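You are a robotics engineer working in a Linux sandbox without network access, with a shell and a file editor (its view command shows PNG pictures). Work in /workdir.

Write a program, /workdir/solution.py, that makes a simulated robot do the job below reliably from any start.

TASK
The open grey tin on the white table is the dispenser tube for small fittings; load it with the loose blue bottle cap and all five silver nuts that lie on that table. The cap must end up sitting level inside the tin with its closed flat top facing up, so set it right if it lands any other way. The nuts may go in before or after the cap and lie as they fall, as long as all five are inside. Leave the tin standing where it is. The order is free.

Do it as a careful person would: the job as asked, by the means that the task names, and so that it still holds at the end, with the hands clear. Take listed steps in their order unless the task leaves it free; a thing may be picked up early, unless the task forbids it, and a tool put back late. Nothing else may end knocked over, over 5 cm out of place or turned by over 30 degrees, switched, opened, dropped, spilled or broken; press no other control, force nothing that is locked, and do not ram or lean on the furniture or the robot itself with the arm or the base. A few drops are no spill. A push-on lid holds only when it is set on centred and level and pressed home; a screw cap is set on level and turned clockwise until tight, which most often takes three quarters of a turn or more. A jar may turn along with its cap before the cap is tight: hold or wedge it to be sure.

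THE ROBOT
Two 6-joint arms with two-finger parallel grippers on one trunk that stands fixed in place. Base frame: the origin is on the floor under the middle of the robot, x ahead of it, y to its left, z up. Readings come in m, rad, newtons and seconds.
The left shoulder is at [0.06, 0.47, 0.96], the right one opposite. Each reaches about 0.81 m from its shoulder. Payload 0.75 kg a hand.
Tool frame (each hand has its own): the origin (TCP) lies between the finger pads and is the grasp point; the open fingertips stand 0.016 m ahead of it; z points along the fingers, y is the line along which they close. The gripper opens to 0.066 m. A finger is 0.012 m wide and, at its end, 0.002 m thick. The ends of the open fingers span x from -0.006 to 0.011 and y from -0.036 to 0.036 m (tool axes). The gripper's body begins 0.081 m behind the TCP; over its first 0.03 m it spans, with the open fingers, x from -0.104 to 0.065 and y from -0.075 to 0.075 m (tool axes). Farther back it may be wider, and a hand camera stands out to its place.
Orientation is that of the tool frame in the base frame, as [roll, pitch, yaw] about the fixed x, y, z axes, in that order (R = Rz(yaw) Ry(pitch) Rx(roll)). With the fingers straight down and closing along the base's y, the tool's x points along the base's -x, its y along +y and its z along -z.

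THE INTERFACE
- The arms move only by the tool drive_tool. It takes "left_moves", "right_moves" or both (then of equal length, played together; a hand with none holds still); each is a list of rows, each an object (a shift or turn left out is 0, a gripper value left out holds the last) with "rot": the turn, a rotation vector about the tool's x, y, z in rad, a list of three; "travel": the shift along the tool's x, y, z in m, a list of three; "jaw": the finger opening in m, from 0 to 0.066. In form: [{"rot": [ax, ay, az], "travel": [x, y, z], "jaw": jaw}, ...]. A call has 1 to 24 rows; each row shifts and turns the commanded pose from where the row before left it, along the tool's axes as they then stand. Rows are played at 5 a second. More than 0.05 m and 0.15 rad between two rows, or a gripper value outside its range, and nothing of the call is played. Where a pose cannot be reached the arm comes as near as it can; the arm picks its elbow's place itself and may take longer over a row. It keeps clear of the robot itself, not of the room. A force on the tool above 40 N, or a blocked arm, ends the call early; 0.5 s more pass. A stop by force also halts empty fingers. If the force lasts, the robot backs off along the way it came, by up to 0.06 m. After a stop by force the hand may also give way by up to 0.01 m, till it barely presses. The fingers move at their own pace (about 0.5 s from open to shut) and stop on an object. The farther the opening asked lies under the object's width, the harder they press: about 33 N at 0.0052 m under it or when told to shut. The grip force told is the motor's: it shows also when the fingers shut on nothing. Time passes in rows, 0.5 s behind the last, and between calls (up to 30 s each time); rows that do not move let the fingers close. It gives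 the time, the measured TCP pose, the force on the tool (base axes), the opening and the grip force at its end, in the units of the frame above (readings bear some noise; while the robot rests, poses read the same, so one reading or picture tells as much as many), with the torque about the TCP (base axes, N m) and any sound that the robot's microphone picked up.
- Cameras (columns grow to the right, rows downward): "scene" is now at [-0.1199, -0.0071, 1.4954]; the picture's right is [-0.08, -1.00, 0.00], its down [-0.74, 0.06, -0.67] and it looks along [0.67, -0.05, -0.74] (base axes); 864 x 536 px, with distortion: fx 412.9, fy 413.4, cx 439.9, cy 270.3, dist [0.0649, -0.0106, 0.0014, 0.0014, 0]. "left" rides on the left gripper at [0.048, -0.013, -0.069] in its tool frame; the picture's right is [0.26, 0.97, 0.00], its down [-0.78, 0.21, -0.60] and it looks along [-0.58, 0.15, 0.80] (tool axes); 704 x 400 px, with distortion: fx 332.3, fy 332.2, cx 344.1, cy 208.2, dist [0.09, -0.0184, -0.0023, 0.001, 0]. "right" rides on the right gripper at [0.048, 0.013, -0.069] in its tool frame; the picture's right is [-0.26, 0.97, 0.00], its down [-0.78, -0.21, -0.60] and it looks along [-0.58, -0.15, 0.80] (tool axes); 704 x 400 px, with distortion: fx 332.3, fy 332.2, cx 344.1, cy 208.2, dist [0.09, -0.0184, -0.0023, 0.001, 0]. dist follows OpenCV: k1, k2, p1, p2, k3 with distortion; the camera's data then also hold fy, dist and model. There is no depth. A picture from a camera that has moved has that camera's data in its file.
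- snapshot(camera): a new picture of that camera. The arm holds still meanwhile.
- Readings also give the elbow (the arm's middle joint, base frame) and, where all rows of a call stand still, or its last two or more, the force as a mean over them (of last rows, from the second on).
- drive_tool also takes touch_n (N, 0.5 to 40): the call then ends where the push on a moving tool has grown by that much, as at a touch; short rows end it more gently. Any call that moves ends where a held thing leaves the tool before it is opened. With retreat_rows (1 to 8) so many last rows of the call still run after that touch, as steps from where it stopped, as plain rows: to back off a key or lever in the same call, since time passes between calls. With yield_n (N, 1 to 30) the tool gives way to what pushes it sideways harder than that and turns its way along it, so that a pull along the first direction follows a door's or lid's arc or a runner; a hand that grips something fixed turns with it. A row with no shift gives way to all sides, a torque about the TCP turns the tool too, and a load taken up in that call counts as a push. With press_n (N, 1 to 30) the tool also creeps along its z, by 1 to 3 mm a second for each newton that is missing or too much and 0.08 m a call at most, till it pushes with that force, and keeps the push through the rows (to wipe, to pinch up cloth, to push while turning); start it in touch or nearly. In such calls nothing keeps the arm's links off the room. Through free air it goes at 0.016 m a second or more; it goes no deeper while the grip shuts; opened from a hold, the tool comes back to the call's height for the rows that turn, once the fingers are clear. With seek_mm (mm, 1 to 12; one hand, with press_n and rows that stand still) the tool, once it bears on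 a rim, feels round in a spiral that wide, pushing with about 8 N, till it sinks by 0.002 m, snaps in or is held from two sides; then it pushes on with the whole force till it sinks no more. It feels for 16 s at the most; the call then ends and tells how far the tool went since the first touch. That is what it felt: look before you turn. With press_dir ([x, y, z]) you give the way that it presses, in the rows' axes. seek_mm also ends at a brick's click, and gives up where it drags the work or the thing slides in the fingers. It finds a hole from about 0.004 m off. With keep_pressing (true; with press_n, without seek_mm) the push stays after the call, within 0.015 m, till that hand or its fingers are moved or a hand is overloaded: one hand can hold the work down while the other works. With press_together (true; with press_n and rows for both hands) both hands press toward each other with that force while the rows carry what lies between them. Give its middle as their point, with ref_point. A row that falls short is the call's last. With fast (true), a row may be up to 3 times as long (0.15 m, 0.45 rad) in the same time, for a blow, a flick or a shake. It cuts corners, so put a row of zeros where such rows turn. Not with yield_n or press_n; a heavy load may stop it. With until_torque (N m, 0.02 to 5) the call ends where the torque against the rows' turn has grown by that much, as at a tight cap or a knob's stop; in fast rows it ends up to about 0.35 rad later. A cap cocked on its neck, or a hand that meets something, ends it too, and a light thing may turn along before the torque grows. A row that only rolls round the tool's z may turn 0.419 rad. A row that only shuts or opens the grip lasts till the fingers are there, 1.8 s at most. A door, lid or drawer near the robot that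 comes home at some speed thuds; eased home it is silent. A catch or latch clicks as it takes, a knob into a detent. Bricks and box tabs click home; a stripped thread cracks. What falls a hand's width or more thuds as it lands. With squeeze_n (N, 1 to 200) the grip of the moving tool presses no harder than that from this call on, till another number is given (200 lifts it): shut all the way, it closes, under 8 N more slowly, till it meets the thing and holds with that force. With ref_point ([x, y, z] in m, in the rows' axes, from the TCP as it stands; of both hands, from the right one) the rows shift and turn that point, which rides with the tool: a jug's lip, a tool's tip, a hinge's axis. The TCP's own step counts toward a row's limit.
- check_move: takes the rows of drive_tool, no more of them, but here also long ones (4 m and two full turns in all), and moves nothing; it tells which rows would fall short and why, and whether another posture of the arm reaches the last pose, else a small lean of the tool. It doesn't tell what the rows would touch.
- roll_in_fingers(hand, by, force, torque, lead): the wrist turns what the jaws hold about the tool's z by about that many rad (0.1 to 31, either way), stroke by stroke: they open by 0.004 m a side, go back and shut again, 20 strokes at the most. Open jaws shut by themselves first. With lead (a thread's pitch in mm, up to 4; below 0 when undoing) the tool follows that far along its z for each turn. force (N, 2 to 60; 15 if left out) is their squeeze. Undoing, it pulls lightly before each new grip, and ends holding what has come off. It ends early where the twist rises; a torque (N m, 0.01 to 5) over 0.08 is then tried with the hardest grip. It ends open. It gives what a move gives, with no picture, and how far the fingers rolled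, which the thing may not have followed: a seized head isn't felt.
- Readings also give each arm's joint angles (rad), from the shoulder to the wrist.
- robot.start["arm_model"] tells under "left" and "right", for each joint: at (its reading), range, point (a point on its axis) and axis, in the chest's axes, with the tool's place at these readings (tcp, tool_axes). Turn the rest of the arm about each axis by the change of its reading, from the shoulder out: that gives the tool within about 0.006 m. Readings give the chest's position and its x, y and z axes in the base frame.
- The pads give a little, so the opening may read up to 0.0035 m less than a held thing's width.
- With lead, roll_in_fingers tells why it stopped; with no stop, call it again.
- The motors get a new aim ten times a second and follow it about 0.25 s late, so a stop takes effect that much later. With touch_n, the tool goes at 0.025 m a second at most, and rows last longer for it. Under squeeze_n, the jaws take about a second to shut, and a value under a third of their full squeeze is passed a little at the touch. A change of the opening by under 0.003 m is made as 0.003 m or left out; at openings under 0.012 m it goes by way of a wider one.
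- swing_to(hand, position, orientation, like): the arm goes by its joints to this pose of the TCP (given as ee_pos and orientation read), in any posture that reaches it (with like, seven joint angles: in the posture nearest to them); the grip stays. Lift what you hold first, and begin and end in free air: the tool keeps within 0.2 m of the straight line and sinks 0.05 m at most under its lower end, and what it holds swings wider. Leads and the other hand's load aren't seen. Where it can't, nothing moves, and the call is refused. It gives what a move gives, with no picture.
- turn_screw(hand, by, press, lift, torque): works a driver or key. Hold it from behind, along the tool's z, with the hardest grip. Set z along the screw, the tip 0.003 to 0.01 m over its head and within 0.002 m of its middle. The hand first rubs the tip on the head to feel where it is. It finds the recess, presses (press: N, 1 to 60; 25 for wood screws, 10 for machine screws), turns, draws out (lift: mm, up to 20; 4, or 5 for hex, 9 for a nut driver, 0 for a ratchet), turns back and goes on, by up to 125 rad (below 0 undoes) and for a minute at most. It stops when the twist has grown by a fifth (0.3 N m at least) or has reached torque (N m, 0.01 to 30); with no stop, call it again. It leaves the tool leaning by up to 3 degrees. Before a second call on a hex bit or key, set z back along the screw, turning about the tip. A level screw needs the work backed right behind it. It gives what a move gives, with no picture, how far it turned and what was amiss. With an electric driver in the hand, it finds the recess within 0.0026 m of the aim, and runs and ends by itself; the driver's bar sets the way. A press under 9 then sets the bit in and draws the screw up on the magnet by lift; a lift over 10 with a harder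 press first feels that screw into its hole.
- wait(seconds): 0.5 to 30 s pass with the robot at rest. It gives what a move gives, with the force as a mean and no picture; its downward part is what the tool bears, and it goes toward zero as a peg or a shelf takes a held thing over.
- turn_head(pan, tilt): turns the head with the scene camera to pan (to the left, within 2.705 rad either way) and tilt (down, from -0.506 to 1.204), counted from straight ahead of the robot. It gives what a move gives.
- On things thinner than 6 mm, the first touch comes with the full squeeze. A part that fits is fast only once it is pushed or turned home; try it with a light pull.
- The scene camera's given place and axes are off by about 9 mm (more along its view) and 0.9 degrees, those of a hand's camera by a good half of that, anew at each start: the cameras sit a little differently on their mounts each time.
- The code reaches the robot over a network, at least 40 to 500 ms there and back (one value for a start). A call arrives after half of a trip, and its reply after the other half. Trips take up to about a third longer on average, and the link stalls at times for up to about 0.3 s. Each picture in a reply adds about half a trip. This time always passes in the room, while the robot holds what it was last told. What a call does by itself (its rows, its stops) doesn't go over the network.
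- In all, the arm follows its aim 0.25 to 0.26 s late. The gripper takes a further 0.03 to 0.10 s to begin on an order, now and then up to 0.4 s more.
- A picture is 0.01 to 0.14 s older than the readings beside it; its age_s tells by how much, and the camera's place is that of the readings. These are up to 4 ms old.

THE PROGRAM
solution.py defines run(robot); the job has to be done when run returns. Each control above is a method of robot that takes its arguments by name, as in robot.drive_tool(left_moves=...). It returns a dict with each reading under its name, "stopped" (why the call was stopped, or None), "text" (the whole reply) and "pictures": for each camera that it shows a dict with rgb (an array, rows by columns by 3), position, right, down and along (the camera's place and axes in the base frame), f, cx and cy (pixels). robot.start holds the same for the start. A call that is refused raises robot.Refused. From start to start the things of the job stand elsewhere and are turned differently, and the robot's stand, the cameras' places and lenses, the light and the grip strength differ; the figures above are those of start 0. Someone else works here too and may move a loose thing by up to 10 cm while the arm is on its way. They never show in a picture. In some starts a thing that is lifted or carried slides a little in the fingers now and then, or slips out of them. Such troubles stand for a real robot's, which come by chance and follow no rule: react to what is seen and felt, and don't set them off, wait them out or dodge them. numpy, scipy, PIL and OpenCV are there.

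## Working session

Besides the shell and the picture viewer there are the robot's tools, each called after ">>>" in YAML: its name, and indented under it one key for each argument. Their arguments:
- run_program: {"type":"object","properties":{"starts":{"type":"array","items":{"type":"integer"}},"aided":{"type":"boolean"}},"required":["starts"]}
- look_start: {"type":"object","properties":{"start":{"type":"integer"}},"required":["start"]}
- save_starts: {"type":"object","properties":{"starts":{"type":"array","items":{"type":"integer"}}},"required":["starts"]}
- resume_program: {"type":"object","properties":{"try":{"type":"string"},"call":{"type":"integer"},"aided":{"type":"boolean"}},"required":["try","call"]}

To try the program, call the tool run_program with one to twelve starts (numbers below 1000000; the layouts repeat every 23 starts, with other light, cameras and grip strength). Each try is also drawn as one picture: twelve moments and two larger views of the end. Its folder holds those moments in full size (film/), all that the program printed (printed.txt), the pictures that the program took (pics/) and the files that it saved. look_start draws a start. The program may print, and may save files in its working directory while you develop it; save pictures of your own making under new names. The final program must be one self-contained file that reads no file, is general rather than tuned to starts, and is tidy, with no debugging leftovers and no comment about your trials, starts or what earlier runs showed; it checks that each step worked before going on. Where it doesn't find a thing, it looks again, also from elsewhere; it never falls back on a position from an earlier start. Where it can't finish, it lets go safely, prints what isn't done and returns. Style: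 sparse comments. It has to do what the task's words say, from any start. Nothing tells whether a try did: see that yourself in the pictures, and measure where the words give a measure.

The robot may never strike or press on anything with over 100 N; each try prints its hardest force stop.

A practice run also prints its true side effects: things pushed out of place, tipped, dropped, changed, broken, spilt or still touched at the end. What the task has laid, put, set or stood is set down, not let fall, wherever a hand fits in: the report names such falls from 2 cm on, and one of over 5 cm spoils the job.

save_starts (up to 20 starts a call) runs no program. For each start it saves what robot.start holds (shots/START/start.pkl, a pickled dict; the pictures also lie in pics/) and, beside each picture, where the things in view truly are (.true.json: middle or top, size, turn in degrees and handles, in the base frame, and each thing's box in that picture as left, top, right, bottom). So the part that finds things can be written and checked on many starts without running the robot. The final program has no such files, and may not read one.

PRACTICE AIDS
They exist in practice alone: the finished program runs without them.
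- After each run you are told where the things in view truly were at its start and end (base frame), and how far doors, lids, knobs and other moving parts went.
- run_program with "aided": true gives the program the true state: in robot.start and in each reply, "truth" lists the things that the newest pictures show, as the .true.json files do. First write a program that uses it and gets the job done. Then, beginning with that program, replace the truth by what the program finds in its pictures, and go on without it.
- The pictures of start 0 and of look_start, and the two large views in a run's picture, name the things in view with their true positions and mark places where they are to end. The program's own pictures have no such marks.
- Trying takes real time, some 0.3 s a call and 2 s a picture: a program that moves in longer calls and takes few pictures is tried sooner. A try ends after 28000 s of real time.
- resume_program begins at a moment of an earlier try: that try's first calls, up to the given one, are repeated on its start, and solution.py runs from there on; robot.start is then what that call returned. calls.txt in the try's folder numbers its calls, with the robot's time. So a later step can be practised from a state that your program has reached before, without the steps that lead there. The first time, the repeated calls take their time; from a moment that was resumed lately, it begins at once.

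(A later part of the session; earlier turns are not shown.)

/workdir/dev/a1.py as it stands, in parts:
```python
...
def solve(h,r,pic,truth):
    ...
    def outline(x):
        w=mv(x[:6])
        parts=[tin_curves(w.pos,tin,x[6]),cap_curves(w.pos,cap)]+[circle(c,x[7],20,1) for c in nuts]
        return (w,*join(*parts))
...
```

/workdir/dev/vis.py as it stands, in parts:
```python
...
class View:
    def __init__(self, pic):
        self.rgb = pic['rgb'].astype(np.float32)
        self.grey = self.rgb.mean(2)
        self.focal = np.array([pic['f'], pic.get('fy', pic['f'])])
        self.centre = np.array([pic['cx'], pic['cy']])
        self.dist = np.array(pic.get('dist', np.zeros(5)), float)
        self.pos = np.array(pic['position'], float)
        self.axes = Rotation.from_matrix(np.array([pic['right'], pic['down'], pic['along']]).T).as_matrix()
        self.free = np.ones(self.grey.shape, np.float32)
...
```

```bash
cd /workdir/dev; mkdir -p src; cat > src/1_base.py <<'EOF'
"""Loads the blue cap and the five nuts into the spares tin.

The head camera maps the table. The hand cameras, calibrated on their own
fingertips and on the tin, guide every grasp and every release.
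"""
import copy
from dataclasses import dataclass, field

import cv2
import numpy as np
from scipy.spatial.transform import Rotation

TABLE = 0.92
AREA = np.array([[0.22, -0.55], [0.80, 0.50]])
TIN_R, TIN_BORE, TIN_H, TIN_FLOOR = 0.048, 0.047, 0.08, 0.004
CAP_R, CAP_H = 0.0235, 0.026
NUT_FLATS, NUT_R, NUT_H, HOLE_R = 0.016, 0.0093, 0.008, 0.004
NUTS = 5

JAW_MAX = 0.066
TIP = np.array([0.0044, 0.0, 0.016])
UP = np.array([0.0, 0.0, 1.0])


class Trouble(Exception):
    """A step did not work; the job looks again and starts that step anew."""


def turn(vector):
    return Rotation.from_rotvec(vector).as_matrix()


def turn_of(matrix):
    return Rotation.from_matrix(matrix).as_rotvec()


def length(v):
    return np.linalg.norm(v, axis=-1)


def unit(v):
    return v / np.maximum(length(v), 1e-12)[..., None]


def spoke(angle):
    return np.stack([np.cos(angle), np.sin(angle), np.zeros_like(angle)], -1)


def spokes(n):
    return spoke(np.arange(n) * 2 * np.pi / n)


def bearing(v):
    return np.arctan2(v[1], v[0])


def wrap(angle, period=2 * np.pi):
    return (angle + period / 2) % period - period / 2


def apart(a, b):
    return length((a - b)[..., :2])


def at_height(p, z):
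    return np.array([p[0], p[1], z])


EOF
cat > src/2_view.py <<'EOF'
# ---------------------------------------------------------------- pictures

def sample(image, uv):
    uv = np.asarray(uv, np.float32)
    grid = uv.reshape(-1, uv.shape[-2] if uv.ndim > 1 else 1, 2)
    return cv2.remap(image, grid, None, cv2.INTER_LINEAR).reshape(uv.shape[:-1] + image.shape[2:])


class View:
    """A picture with its camera; `free` is 0 where the fingers hide the room."""

    def __init__(self, picture):
        self.rgb = picture["rgb"].astype(np.float32)
        self.grey = self.rgb.mean(2)
        self.free = np.ones_like(self.grey)
        self.focal = np.array([picture["f"], picture.get("fy", picture["f"])])
        self.centre = np.array([picture["cx"], picture["cy"]])
        self.dist = np.array(picture.get("dist", np.zeros(5)), float)
        self.pos = np.array(picture["position"], float)
        axes = np.array([picture["right"], picture["down"], picture["along"]]).T
        self.axes = Rotation.from_matrix(axes).as_matrix()
        self.pivot = self.pos

    def moved(self, shift, rotation=(0, 0, 0)):
        view, matrix = copy.copy(self), turn(rotation)
        view.pivot = self.pivot + shift
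        view.pos = view.pivot + matrix @ (self.pos - self.pivot)
        view.axes = matrix @ self.axes
        return view

    def project(self, points):
        q = (points - self.pos) @ self.axes
        z = np.maximum(q[..., 2], 1e-5)
        x, y = q[..., 0] / z, q[..., 1] / z
        wide = np.maximum(np.hypot(x, y) / 1.6, 1)
        x, y = x / wide, y / wide
        k1, k2, p1, p2, k3 = self.dist
        r = x * x + y * y
        gain = 1 + r * (k1 + r * (k2 + r * k3))
        u = x * gain + 2 * p1 * x * y + p2 * (r + 2 * x * x)
        v = y * gain + 2 * p2 * x * y + p1 * (r + 2 * y * y)
        return np.stack([u, v], -1) * self.focal + self.centre

    def on_plane(self, uv, z):
        matrix = np.diag([*self.focal, 1.0])
        matrix[:2, 2] = self.centre
        xy = cv2.undistortPoints(np.array(uv, float).reshape(1, 1, 2), matrix, self.dist)
        ray = self.axes @ np.append(xy, 1)
        return self.pos + ray * (z - self.pos[2]) / min(ray[2], -1e-6)

    def sees(self, points):
        return sample(self.free, self.project(points)) > 0.99

    def flattened(self, image, area, z, step):
        """The image laid out on a level grid: grid points, values, and where they are seen."""
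        x, y = (np.arange(low, high, step) for low, high in area.T)
        grid = np.stack(np.meshgrid(x, y, [z], indexing="ij"), -1)[:, :, 0]
        uv = self.project(grid)
        return grid, sample(image, uv), sample(self.free, uv) > 0.99

    def blueness(self):
        """Blue against red, with the colour cast of the bright table taken out."""
        bright = (self.grey > np.percentile(self.grey, 70)) & (self.rgb.max(2) < 253)
        white = np.median(self.rgb[bright], 0) if bright.any() else np.ones(3)
        rgb = cv2.GaussianBlur(self.rgb, (0, 0), 0.8) * (white.mean() / white)
        return (rgb[..., 2] - rgb[..., :2].mean(2)) / (rgb[..., 2] + 25)


@dataclass
class Edges:
    """Points of an outline; `sign` is 1 where the picture is brighter outward, 0 if unknown."""
    points: np.ndarray
    along: np.ndarray
    outward: np.ndarray
    sign: np.ndarray
    shown: np.ndarray

    def __add__(self, other):
        return Edges(*map(np.concatenate, zip(vars(self).values(), vars(other).values())))

    def in_picture(self, view):
        uv = view.project(self.points)
        along = unit(view.project(self.points + 1e-4 * self.along) - uv)
        normal = along[:, ::-1] * [1, -1]
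        outward = view.project(self.points + 1e-4 * self.outward) - uv
        return uv, along, normal * np.sign((outward * normal).sum(1))[:, None]


def edges(points, along, outward, sign, shown=True):
    n = len(points)
    return Edges(points, np.broadcast_to(along, (n, 3)), np.broadcast_to(outward, (n, 3)),
                 np.full(n, sign), np.broadcast_to(shown, n))


def nearest_edges(view, image, outline, span):
    """For each outline point: pixel, normal, offset to the edge beside it, weight, visibility."""
    uv, along, normal = outline.in_picture(view)
    steps = np.arange(-span - 1, span + 1.01, 0.25)
    lines = uv[:, None] + steps[:, None] * normal[:, None]
    profile = sum(sample(image, lines + k * along[:, None]) for k in (-1, 0, 1)) / 3
    slope, steps = profile[:, 8:] - profile[:, :-8], steps[4:-4]
    slope = np.where(outline.sign[:, None] == 0, abs(slope), slope * outline.sign[:, None])
    best = (slope * (1 - 0.4 * (steps / span) ** 2)).argmax(1)
    strength = slope[np.arange(len(uv)), best]
    peak = (abs(steps - steps[best, None]) <= 1.5) * np.maximum(slope - 0.6 * strength[:, None], 0) + 1e-9
    shown = outline.shown & (sample(view.free, lines).min(1) > 0.99)
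    weight = shown * np.clip((strength - 3) / 14, 0, 1)
    return uv, normal, (peak * steps).sum(1) / peak.sum(1), weight, shown


@dataclass
class Fit:
    x: np.ndarray
    hits: np.ndarray
    shown: np.ndarray

    def share(self, part=slice(None)):
        return self.hits[part].sum() / max(self.shown[part].sum(), 1)


def trace(image, model, start, sigma, spans):
    """Fits x, expected within sigma of zero, so that model(x) = (view, outline) lies on edges."""
    x, sigma = np.array(start, float), np.array(sigma, float)
    for span in spans:
        uv, normal, gap, weight, shown = nearest_edges(model(x)[0], image, model(x)[1], span)
        nudged = (model(x + nudge) for nudge in np.diag(sigma) * 1e-3)
        slopes = np.stack([((v.project(o.points) - uv) * normal).sum(1) * 1e3 for v, o in nudged], 1)
        step = np.zeros(len(x))
        for scale in (1.0, 0.6, 0.4, 0.3, 0.3):
            trust = weight / (1 + ((gap - slopes @ step) / (scale * span)) ** 2) ** 2
            step = np.linalg.solve(slopes.T @ (trust[:, None] * slopes) + np.eye(len(x)),
                                   slopes.T @ (trust * gap) - x / sigma)
        x = x + step * sigma
    return Fit(x, (weight > 0.3) & (abs(gap - slopes @ step) < 1), shown)


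def peaks(score, floor, width):
    """Grid indices of the local maxima over the floor, the highest first."""
    score = score.astype(np.float32)
    found = np.argwhere((score > floor) & (score == cv2.dilate(score, np.ones((width, width)))))
    return sorted(map(tuple, found), key=lambda index: -score[index])


def around(grid_image, radius, n):
    """The grid image as seen at n places on a circle (radius in cells) round each cell."""
    size = grid_image.shape[::-1]
    return np.array([cv2.warpAffine(grid_image.astype(np.float32), np.array([[1, 0, -dx], [0, 1, -dy]]), size)
                     for dx, dy, _ in radius * spokes(n)])


def square(centre, half):
    return centre[:2] + np.array([[-half], [half]])


EOF
cat > lib.py <<'EOF'
import glob,os
_d=os.path.dirname(os.path.abspath(__file__))
for _f in sorted(glob.glob(_d+'/src/[0-9]*.py')):
    exec(compile(open(_f).read(),_f,'exec'))
import pickle,json
def montage(ims, n, name='z.png', scale=1):
    ims=[np.clip(i,0,255).astype(np.uint8) for i in ims]
    ims=[np.dstack([i]*3) if i.ndim==2 else i for i in ims]
    while len(ims)%n: ims.append(np.zeros_like(ims[0]))
    m=np.vstack([np.hstack(ims[j:j+n]) for j in range(0,len(ims),n)])
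    if scale!=1: m=cv2.resize(m,None,fx=scale,fy=scale,interpolation=cv2.INTER_AREA if scale<1 else cv2.INTER_CUBIC)
    cv2.imwrite(_d+'/'+name,m[...,::-1])
def shot(i):
    s=pickle.load(open(f'{_d}/../shots/{i}/start.pkl','rb'))
    return s,json.load(open(f'{_d}/../shots/{i}/pics/000_scene.true.json'))['things']
np.set_printoptions(precision=1,suppress=True,linewidth=200)
EOF
cat > t1.py <<'EOF'
from lib import *
ims=[]; bl=[]
for i in range(40):
    s,T=shot(i); v=View(s['pictures']['scene'])
    for o in T:
        if o['name']=='nut' and 'box' in o and len(ims)<120:
            b=o['box']; ims.append(cv2.resize(cv2.getRectSubPix(v.rgb,(20,20),((b[0]+b[2])/2,(b[1]+b[3])/2)),(80,80),interpolation=cv2.INTER_CUBIC))
    if i<6: bl.append(cv2.resize(v.blueness()*400,(533,330)))
a=np.vstack([np.hstack(ims[j:j+20]) for j in range(0,120,20)])
b=np.vstack([np.hstack(bl[j:j+3]) for j in (0,3)]); b=np.dstack([cv2.resize(b,(1600,660))]*3)
montage([np.vstack([a,b])],1)
EOF
python3 t1.py
```

```text
(no output)
```

View /workdir/dev/z.png

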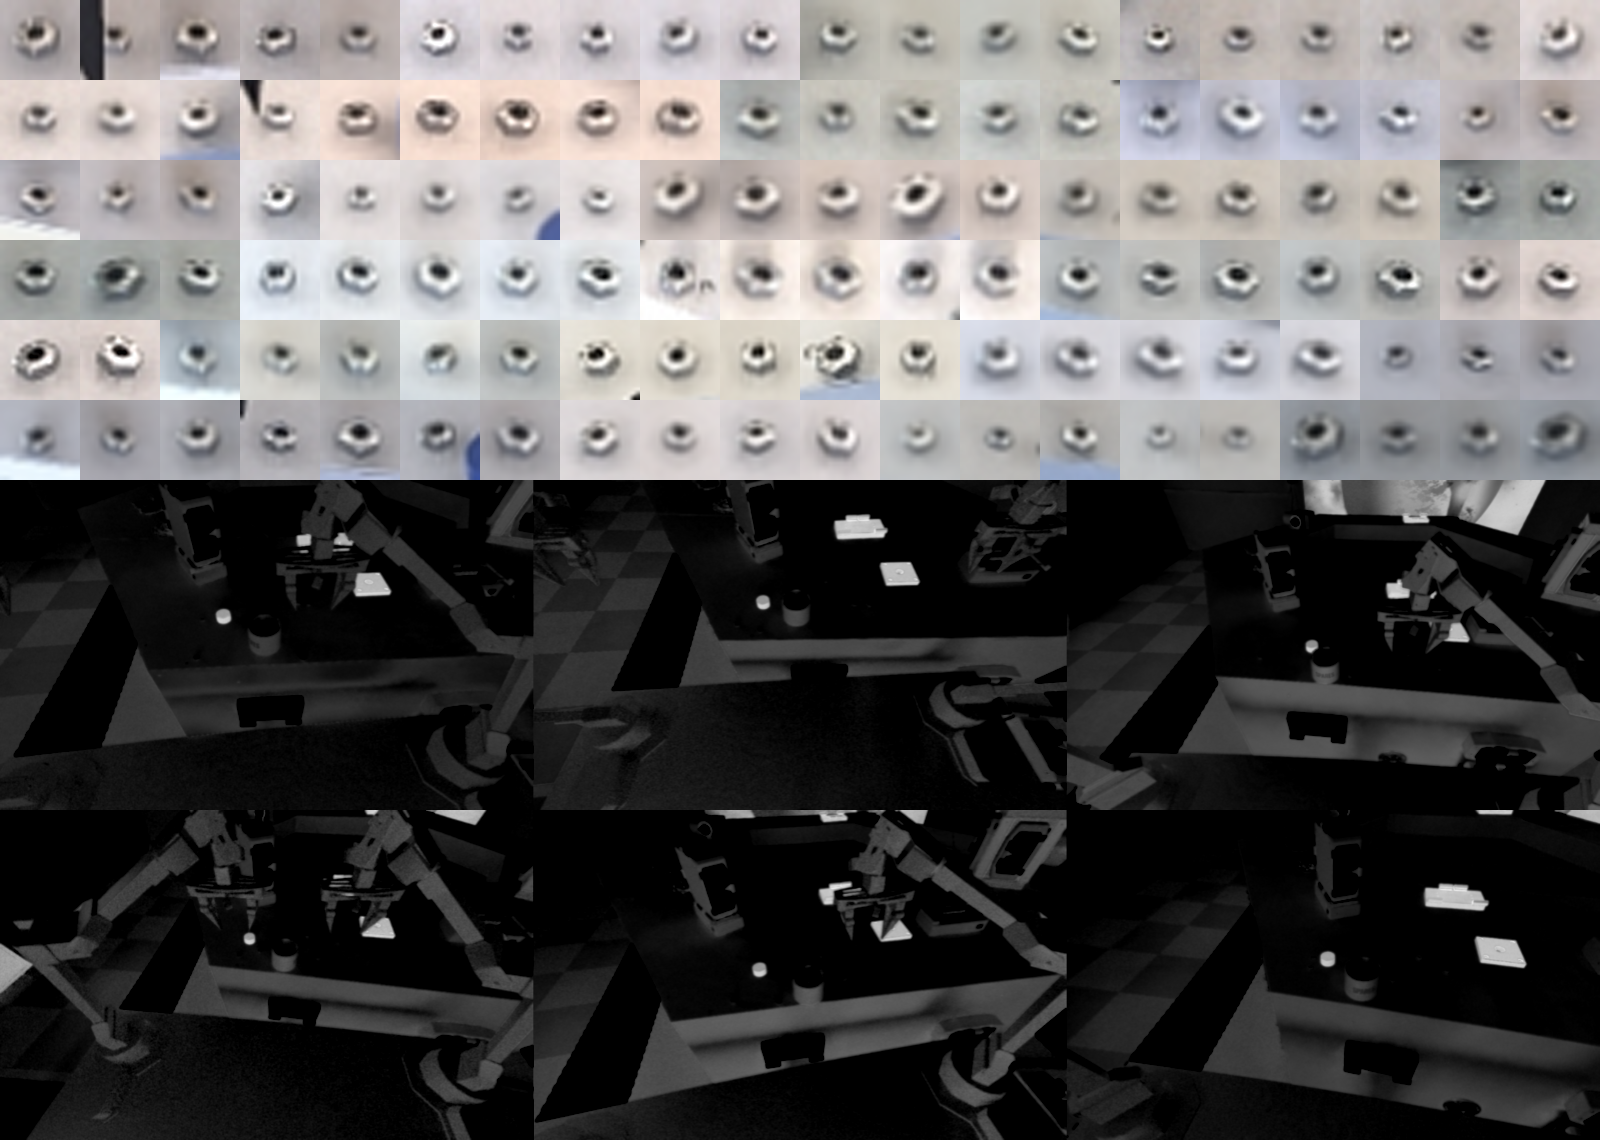

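```bash
cd /workdir/dev; cat > src/3_find.py <<'EOF'
# ---------------------------------------------------------------- finding things

@dataclass(eq=False)
class Thing:
    """A loose thing. `pos` is its middle; `yaw` points across a nut's flats or along a lying axis."""
    kind: str
    pos: np.ndarray
    lie: str = "flat"
    yaw: float = None
    score: float = 0.0


def cylinder(eye, middle, axis, radius, height, sign):
    """The silhouette of a cylinder; the first 48 points are the rim that faces the eye."""
    axis = axis * np.sign(axis @ (eye - middle))
    sideways = eye - middle - axis * (axis @ (eye - middle))
    near, far = unit(sideways), length(sideways)
    frame = np.array([near, np.cross(axis, near), axis])
    graze = np.arccos(min(radius / far, 1))
    back = spoke(np.linspace(graze, 2 * np.pi - graze, 48)) @ frame
    front = spoke(np.linspace(-graze, graze, 32)) @ frame
    flank = spoke(np.repeat([-graze, graze], 8)) @ frame
    rise = np.tile(np.linspace(-0.4, 0.4, 8), 2)[:, None] * height * axis
    oblique = far > 1.3 * radius
    return (edges(middle + radius * back + height / 2 * axis, np.cross(axis, back), back, sign)
            + edges(middle + radius * front - height / 2 * axis, np.cross(axis, front), front, sign, oblique)
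            + edges(middle + radius * flank + rise, axis, flank, sign, oblique))


def ring(middle, radius, n, sign):
    return edges(middle + radius * spokes(n), np.cross(UP, spokes(n)), spokes(n), sign)


RIM = slice(0, 96)


def tin_outline(eye, foot):
    wall = cylinder(eye, foot + TIN_H / 2 * UP, UP, TIN_R, TIN_H, 0)
    wall.shown[:48] = False
    return ring(foot + TIN_H * UP, TIN_BORE, RIM.stop, 1) + wall


def tin_guesses(view, area):
    """Places of the tin's foot where the picture shows a dark mouth of the right size."""
    step = 0.002
    padded = area + np.array([[-0.06], [0.06]])
    grid, shade, seen = view.flattened(np.log(view.grey + 10), padded, TABLE + TIN_H, step)
    shade = cv2.GaussianBlur(shade, (0, 0), 1)
    inner, outer = (TIN_BORE - 0.006) / step, (TIN_BORE + 0.006) / step
    both = around(seen, inner, 32) * around(seen, outer, 32) > 0.99
    rise = np.clip((around(shade, outer, 32) - around(shade, inner, 32)) / 0.4, -1, 1)
    score = (rise * both).sum(0) / (0.5 * both.sum(0) + 16)
    return [at_height(grid[index], TABLE) for index in peaks(score, 0.25, 7)[:4]]


def fit_tin(view, guess, sigma):
    """Fits the tin's place (x, y), the camera's height and its lean about x and y."""
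    def model(x):
        seen = view.moved(x[2] * UP, [x[3], x[4], 0])
        return seen, tin_outline(seen.pos, guess + [x[0], x[1], 0])

    reach = np.clip(0.008 * view.focal[0] / length(view.pos - guess), 3, 14)
    return trace(view.grey, model, np.zeros(5), sigma, np.round(np.geomspace(reach, 2, 7)))


def find_tin(view, area, sigma):
    """The tin's foot and the fit that places it, or (None, None)."""
    fits = [(guess, fit_tin(view, guess, sigma)) for guess in tin_guesses(view, area)]
    fits = [(guess, fit) for guess, fit in fits if fit.share(RIM) > 0.6 and fit.hits[RIM].sum() > 30]
    if not fits:
        return None, None
    guess, fit = max(fits, key=lambda pair: pair[1].hits.sum())
    return guess + [*fit.x[:2], 0], fit


def nut_spots(view, area):
    """Small dark dots with a lighter collar on the bare table, the likeliest first."""
    step = 0.001
    grid, shade, seen = view.flattened(np.log(view.grey + 10), area, TABLE + NUT_H, step)
    _, blue, _ = view.flattened(view.blueness(), area, TABLE + NUT_H, step)
    dot = cv2.GaussianBlur(shade, (0, 0), 1.5)
    collar = np.sort(around(dot, 0.0065 / step, 12), 0)
    score = (collar[:4].mean(0) + collar.mean(0)) / 2 - dot
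    table = np.percentile(shade[seen], 75) if seen.any() else 0
    spots = []
    for index in peaks(score * seen, 0.1, 11):
        rim = np.array(index[::-1]) + 0.019 / step * spokes(16)[:, :2]
        ground = np.sort(sample(dot, rim))
        spots.append((grid[index], score[index], ground[6] - dot[index], ground[6] - table, ground[13] - ground[6], np.median(sample(blue, rim))))
    return spots


EOF
cat > t1.py <<'EOF'
from lib import *
import time
pos=[];neg=[]
for i in range(40):
    s,T=shot(i); v=View(s['pictures']['scene'])
    t=time.time(); foot,fit=find_tin(v,AREA,[.01,.01,.002,.003,.003]); t1=time.time()-t
    tin=[o for o in T if o['name']=='spares tin'][0]['centre']
    off=foot-tin
    nuts=np.array([o['centre'] for o in T if o['name']=='nut' and 'box' in o])
    t=time.time(); S=nut_spots(v,AREA); t2=time.time()-t
    err=[]
    for p,*f in S:
        d=apart(p-off,nuts)
        if d.min()<0.012: pos.append(f); err.append(d.min()*1000)
        else: neg.append(f+[i,*p[:2]])
    print(i,off[:2]*1000,'%.2f'%fit.share(RIM),len(nuts),np.array(err),'%.1f %.1f'%(t1,t2),len(S))
pos=np.array(pos);neg=np.array(neg)
np.set_printoptions(precision=2)
print(np.percentile(pos,[0,2,10,50,90,98,100],axis=0))
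k=(neg[:,1]>0.15)&(neg[:,2]>-0.35)&(neg[:,3]<0.25)&(neg[:,4]<0.15)
print(len(neg),k.sum()); print(neg[k][np.argsort(-neg[k,0])][:30])
EOF
python3 t1.py
```

```text
0 [5.2 7.1] 1.00 5 [ 2.1  6.5  3.4  4.1  6.1 10.1  8.3  8.5] 0.2 0.2 169
1 [-3.4  3.1] 1.00 5 [10.3  2.8 11.7  2.8 10.3] 0.2 0.2 120Traceback (most recent call last):
  File "/workdir/dev/t1.py", line 8, in <module>
    off=foot-tin
        ~~~~^~~~
TypeError: unsupported operand type(s) for -: 'NoneType' and 'list'
```

```bash
cd /workdir; ls; ls dev dev/src; cat dev/src/1_base.py; cat dev/src/2_view.py
```

```text
dev
pics
runs
shots
solution.py
start0
dev:
a1.pkl
a1.py
a2.py
a3.pkl
a3.py
a4.py
a5.py
a6.py
kin.py
lib.py
m0.png
m12.png
m18.png
m6.png
src
t1.py
util.py
vis.py
z.png
z2.png

dev/src:
1_base.py
2_view.py
3_find.py
"""Loads the blue cap and the five nuts into the spares tin.

The head camera maps the table. The hand cameras, calibrated on their own
fingertips and on the tin, guide every grasp and every release.
"""
import copy
from dataclasses import dataclass, field

import cv2
import numpy as np
from scipy.spatial.transform import Rotation

TABLE = 0.92
AREA = np.array([[0.22, -0.55], [0.80, 0.50]])
TIN_R, TIN_BORE, TIN_H, TIN_FLOOR = 0.048, 0.047, 0.08, 0.004
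CAP_R, CAP_H = 0.0235, 0.026
NUT_FLATS, NUT_R, NUT_H, HOLE_R = 0.016, 0.0093, 0.008, 0.004
NUTS = 5

JAW_MAX = 0.066
TIP = np.array([0.0044, 0.0, 0.016])
UP = np.array([0.0, 0.0, 1.0])


class Trouble(Exception):
    """A step did not work; the job looks again and starts that step anew."""


def turn(vector):
    return Rotation.from_rotvec(vector).as_matrix()


def turn_of(matrix):
    return Rotation.from_matrix(matrix).as_rotvec()


def length(v):
    return np.linalg.norm(v, axis=-1)


def unit(v):
    return v / np.maximum(length(v), 1e-12)[..., None]


def spoke(angle):
    return np.stack([np.cos(angle), np.sin(angle), np.zeros_like(angle)], -1)


def spokes(n):
    return spoke(np.arange(n) * 2 * np.pi / n)


def bearing(v):
    return np.arctan2(v[1], v[0])


def wrap(angle, period=2 * np.pi):
    return (angle + period / 2) % period - period / 2


def apart(a, b):
    return length((a - b)[..., :2])


def at_height(p, z):
    return np.array([p[0], p[1], z])


# ---------------------------------------------------------------- pictures

def sample(image, uv):
    uv = np.asarray(uv, np.float32)
    grid = uv.reshape(-1, uv.shape[-2] if uv.ndim > 1 else 1, 2)
    return cv2.remap(image, grid, None, cv2.INTER_LINEAR).reshape(uv.shape[:-1] + image.shape[2:])


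class View:
    """A picture with its camera; `free` is 0 where the fingers hide the room."""

    def __init__(self, picture):
        self.rgb = picture["rgb"].astype(np.float32)
        self.grey = self.rgb.mean(2)
        self.free = np.ones_like(self.grey)
        self.focal = np.array([picture["f"], picture.get("fy", picture["f"])])
        self.centre = np.array([picture["cx"], picture["cy"]])
        self.dist = np.array(picture.get("dist", np.zeros(5)), float)
        self.pos = np.array(picture["position"], float)
        axes = np.array([picture["right"], picture["down"], picture["along"]]).T
        self.axes = Rotation.from_matrix(axes).as_matrix()
        self.pivot = self.pos

    def moved(self, shift, rotation=(0, 0, 0)):
        view, matrix = copy.copy(self), turn(rotation)
        view.pivot = self.pivot + shift
        view.pos = view.pivot + matrix @ (self.pos - self.pivot)
        view.axes = matrix @ self.axes
        return view

    def project(self, points):
        q = (points - self.pos) @ self.axes
        z = np.maximum(q[..., 2], 1e-5)
        x, y = q[..., 0] / z, q[..., 1] / z
        wide = np.maximum(np.hypot(x, y) / 1.6, 1)
        x, y = x / wide, y / wide
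        k1, k2, p1, p2, k3 = self.dist
        r = x * x + y * y
        gain = 1 + r * (k1 + r * (k2 + r * k3))
        u = x * gain + 2 * p1 * x * y + p2 * (r + 2 * x * x)
        v = y * gain + 2 * p2 * x * y + p1 * (r + 2 * y * y)
        return np.stack([u, v], -1) * self.focal + self.centre

    def on_plane(self, uv, z):
        matrix = np.diag([*self.focal, 1.0])
        matrix[:2, 2] = self.centre
        xy = cv2.undistortPoints(np.array(uv, float).reshape(1, 1, 2), matrix, self.dist)
        ray = self.axes @ np.append(xy, 1)
        return self.pos + ray * (z - self.pos[2]) / min(ray[2], -1e-6)

    def sees(self, points):
        return sample(self.free, self.project(points)) > 0.99

    def flattened(self, image, area, z, step):
        """The image laid out on a level grid: grid points, values, and where they are seen."""
        x, y = (np.arange(low, high, step) for low, high in area.T)
        grid = np.stack(np.meshgrid(x, y, [z], indexing="ij"), -1)[:, :, 0]
        uv = self.project(grid)
        return grid, sample(image, uv), sample(self.free, uv) > 0.99

    def blueness(self):
        """Blue against red, with the colour cast of the bright table taken out."""
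        bright = (self.grey > np.percentile(self.grey, 70)) & (self.rgb.max(2) < 253)
        white = np.median(self.rgb[bright], 0) if bright.any() else np.ones(3)
        rgb = cv2.GaussianBlur(self.rgb, (0, 0), 0.8) * (white.mean() / white)
        return (rgb[..., 2] - rgb[..., :2].mean(2)) / (rgb[..., 2] + 25)


@dataclass
class Edges:
    """Points of an outline; `sign` is 1 where the picture is brighter outward, 0 if unknown."""
    points: np.ndarray
    along: np.ndarray
    outward: np.ndarray
    sign: np.ndarray
    shown: np.ndarray

    def __add__(self, other):
        return Edges(*map(np.concatenate, zip(vars(self).values(), vars(other).values())))

    def in_picture(self, view):
        uv = view.project(self.points)
        along = unit(view.project(self.points + 1e-4 * self.along) - uv)
        normal = along[:, ::-1] * [1, -1]
        outward = view.project(self.points + 1e-4 * self.outward) - uv
        return uv, along, normal * np.sign((outward * normal).sum(1))[:, None]


def edges(points, along, outward, sign, shown=True):
    n = len(points)
    return Edges(points, np.broadcast_to(along, (n, 3)), np.broadcast_to(outward, (n, 3)),
                 np.full(n, sign), np.broadcast_to(shown, n))


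def nearest_edges(view, image, outline, span):
    """For each outline point: pixel, normal, offset to the edge beside it, weight, visibility."""
    uv, along, normal = outline.in_picture(view)
    steps = np.arange(-span - 1, span + 1.01, 0.25)
    lines = uv[:, None] + steps[:, None] * normal[:, None]
    profile = sum(sample(image, lines + k * along[:, None]) for k in (-1, 0, 1)) / 3
    slope, steps = profile[:, 8:] - profile[:, :-8], steps[4:-4]
    slope = np.where(outline.sign[:, None] == 0, abs(slope), slope * outline.sign[:, None])
    best = (slope * (1 - 0.4 * (steps / span) ** 2)).argmax(1)
    strength = slope[np.arange(len(uv)), best]
    peak = (abs(steps - steps[best, None]) <= 1.5) * np.maximum(slope - 0.6 * strength[:, None], 0) + 1e-9
    shown = outline.shown & (sample(view.free, lines).min(1) > 0.99)
    weight = shown * np.clip((strength - 3) / 14, 0, 1)
    return uv, normal, (peak * steps).sum(1) / peak.sum(1), weight, shown


@dataclass
class Fit:
    x: np.ndarray
    hits: np.ndarray
    shown: np.ndarray

    def share(self, part=slice(None)):
        return self.hits[part].sum() / max(self.shown[part].sum(), 1)


def trace(image, model, start, sigma, spans):
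    """Fits x, expected within sigma of zero, so that model(x) = (view, outline) lies on edges."""
    x, sigma = np.array(start, float), np.array(sigma, float)
    for span in spans:
        uv, normal, gap, weight, shown = nearest_edges(model(x)[0], image, model(x)[1], span)
        nudged = (model(x + nudge) for nudge in np.diag(sigma) * 1e-3)
        slopes = np.stack([((v.project(o.points) - uv) * normal).sum(1) * 1e3 for v, o in nudged], 1)
        step = np.zeros(len(x))
        for scale in (1.0, 0.6, 0.4, 0.3, 0.3):
            trust = weight / (1 + ((gap - slopes @ step) / (scale * span)) ** 2) ** 2
            step = np.linalg.solve(slopes.T @ (trust[:, None] * slopes) + np.eye(len(x)),
                                   slopes.T @ (trust * gap) - x / sigma)
        x = x + step * sigma
    return Fit(x, (weight > 0.3) & (abs(gap - slopes @ step) < 1), shown)


def peaks(score, floor, width):
    """Grid indices of the local maxima over the floor, the highest first."""
    score = score.astype(np.float32)
    found = np.argwhere((score > floor) & (score == cv2.dilate(score, np.ones((width, width)))))
    return sorted(map(tuple, found), key=lambda index: -score[index])


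def around(grid_image, radius, n):
    """The grid image as seen at n places on a circle (radius in cells) round each cell."""
    size = grid_image.shape[::-1]
    return np.array([cv2.warpAffine(grid_image.astype(np.float32), np.array([[1, 0, -dx], [0, 1, -dy]]), size)
                     for dx, dy, _ in radius * spokes(n)])


def square(centre, half):
    return centre[:2] + np.array([[-half], [half]])
```

```bash
cd /workdir; cat dev/src/3_find.py; cat dev/lib.py; cat dev/t1.py
```

```text
# ---------------------------------------------------------------- finding things

@dataclass(eq=False)
class Thing:
    """A loose thing. `pos` is its middle; `yaw` points across a nut's flats or along a lying axis."""
    kind: str
    pos: np.ndarray
    lie: str = "flat"
    yaw: float = None
    score: float = 0.0


def cylinder(eye, middle, axis, radius, height, sign):
    """The silhouette of a cylinder; the first 48 points are the rim that faces the eye."""
    axis = axis * np.sign(axis @ (eye - middle))
    sideways = eye - middle - axis * (axis @ (eye - middle))
    near, far = unit(sideways), length(sideways)
    frame = np.array([near, np.cross(axis, near), axis])
    graze = np.arccos(min(radius / far, 1))
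    back = spoke(np.linspace(graze, 2 * np.pi - graze, 48)) @ frame
    front = spoke(np.linspace(-graze, graze, 32)) @ frame
    flank = spoke(np.repeat([-graze, graze], 8)) @ frame
    rise = np.tile(np.linspace(-0.4, 0.4, 8), 2)[:, None] * height * axis
    oblique = far > 1.3 * radius
    return (edges(middle + radius * back + height / 2 * axis, np.cross(axis, back), back, sign)
            + edges(middle + radius * front - height / 2 * axis, np.cross(axis, front), front, sign, oblique)
            + edges(middle + radius * flank + rise, axis, flank, sign, oblique))


def ring(middle, radius, n, sign):
    return edges(middle + radius * spokes(n), np.cross(UP, spokes(n)), spokes(n), sign)


RIM = slice(0, 96)


def tin_outline(eye, foot):
    wall = cylinder(eye, foot + TIN_H / 2 * UP, UP, TIN_R, TIN_H, 0)
    wall.shown[:48] = False
    return ring(foot + TIN_H * UP, TIN_BORE, RIM.stop, 1) + wall


def tin_guesses(view, area):
    """Places of the tin's foot where the picture shows a dark mouth of the right size."""
    step = 0.002
    padded = area + np.array([[-0.06], [0.06]])
    grid, shade, seen = view.flattened(np.log(view.grey + 10), padded, TABLE + TIN_H, step)
    shade = cv2.GaussianBlur(shade, (0, 0), 1)
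    inner, outer = (TIN_BORE - 0.006) / step, (TIN_BORE + 0.006) / step
    both = around(seen, inner, 32) * around(seen, outer, 32) > 0.99
    rise = np.clip((around(shade, outer, 32) - around(shade, inner, 32)) / 0.4, -1, 1)
    score = (rise * both).sum(0) / (0.5 * both.sum(0) + 16)
    return [at_height(grid[index], TABLE) for index in peaks(score, 0.25, 7)[:4]]


def fit_tin(view, guess, sigma):
    """Fits the tin's place (x, y), the camera's height and its lean about x and y."""
    def model(x):
        seen = view.moved(x[2] * UP, [x[3], x[4], 0])
        return seen, tin_outline(seen.pos, guess + [x[0], x[1], 0])

    reach = np.clip(0.008 * view.focal[0] / length(view.pos - guess), 3, 14)
    return trace(view.grey, model, np.zeros(5), sigma, np.round(np.geomspace(reach, 2, 7)))


def find_tin(view, area, sigma):
    """The tin's foot and the fit that places it, or (None, None)."""
    fits = [(guess, fit_tin(view, guess, sigma)) for guess in tin_guesses(view, area)]
    fits = [(guess, fit) for guess, fit in fits if fit.share(RIM) > 0.6 and fit.hits[RIM].sum() > 30]
    if not fits:
        return None, None
    guess, fit = max(fits, key=lambda pair: pair[1].hits.sum())
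    return guess + [*fit.x[:2], 0], fit


def nut_spots(view, area):
    """Small dark dots with a lighter collar on the bare table, the likeliest first."""
    step = 0.001
    grid, shade, seen = view.flattened(np.log(view.grey + 10), area, TABLE + NUT_H, step)
    _, blue, _ = view.flattened(view.blueness(), area, TABLE + NUT_H, step)
    dot = cv2.GaussianBlur(shade, (0, 0), 1.5)
    collar = np.sort(around(dot, 0.0065 / step, 12), 0)
    score = (collar[:4].mean(0) + collar.mean(0)) / 2 - dot
    table = np.percentile(shade[seen], 75) if seen.any() else 0
    spots = []
    for index in peaks(score * seen, 0.1, 11):
        rim = np.array(index[::-1]) + 0.019 / step * spokes(16)[:, :2]
        ground = np.sort(sample(dot, rim))
        spots.append((grid[index], score[index], ground[6] - dot[index], ground[6] - table, ground[13] - ground[6], np.median(sample(blue, rim))))
    return spots


import glob,os
_d=os.path.dirname(os.path.abspath(__file__))
for _f in sorted(glob.glob(_d+'/src/[0-9]*.py')):
    exec(compile(open(_f).read(),_f,'exec'))
import pickle,json
def montage(ims, n, name='z.png', scale=1):
    ims=[np.clip(i,0,255).astype(np.uint8) for i in ims]
    ims=[np.dstack([i]*3) if i.ndim==2 else i for i in ims]
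    while len(ims)%n: ims.append(np.zeros_like(ims[0]))
    m=np.vstack([np.hstack(ims[j:j+n]) for j in range(0,len(ims),n)])
    if scale!=1: m=cv2.resize(m,None,fx=scale,fy=scale,interpolation=cv2.INTER_AREA if scale<1 else cv2.INTER_CUBIC)
    cv2.imwrite(_d+'/'+name,m[...,::-1])
def shot(i):
    s=pickle.load(open(f'{_d}/../shots/{i}/start.pkl','rb'))
    return s,json.load(open(f'{_d}/../shots/{i}/pics/000_scene.true.json'))['things']
np.set_printoptions(precision=1,suppress=True,linewidth=200)
from lib import *
import time
pos=[];neg=[]
for i in range(40):
    s,T=shot(i); v=View(s['pictures']['scene'])
    t=time.time(); foot,fit=find_tin(v,AREA,[.01,.01,.002,.003,.003]); t1=time.time()-t
    tin=[o for o in T if o['name']=='spares tin'][0]['centre']
    off=foot-tin
    nuts=np.array([o['centre'] for o in T if o['name']=='nut' and 'box' in o])
    t=time.time(); S=nut_spots(v,AREA); t2=time.time()-t
    err=[]
    for p,*f in S:
        d=apart(p-off,nuts)
        if d.min()<0.012: pos.append(f); err.append(d.min()*1000)
        else: neg.append(f+[i,*p[:2]])
    print(i,off[:2]*1000,'%.2f'%fit.share(RIM),len(nuts),np.array(err),'%.1f %.1f'%(t1,t2),len(S))
pos=np.array(pos);neg=np.array(neg)
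np.set_printoptions(precision=2)
print(np.percentile(pos,[0,2,10,50,90,98,100],axis=0))
k=(neg[:,1]>0.15)&(neg[:,2]>-0.35)&(neg[:,3]<0.25)&(neg[:,4]<0.15)
print(len(neg),k.sum()); print(neg[k][np.argsort(-neg[k,0])][:30])
```

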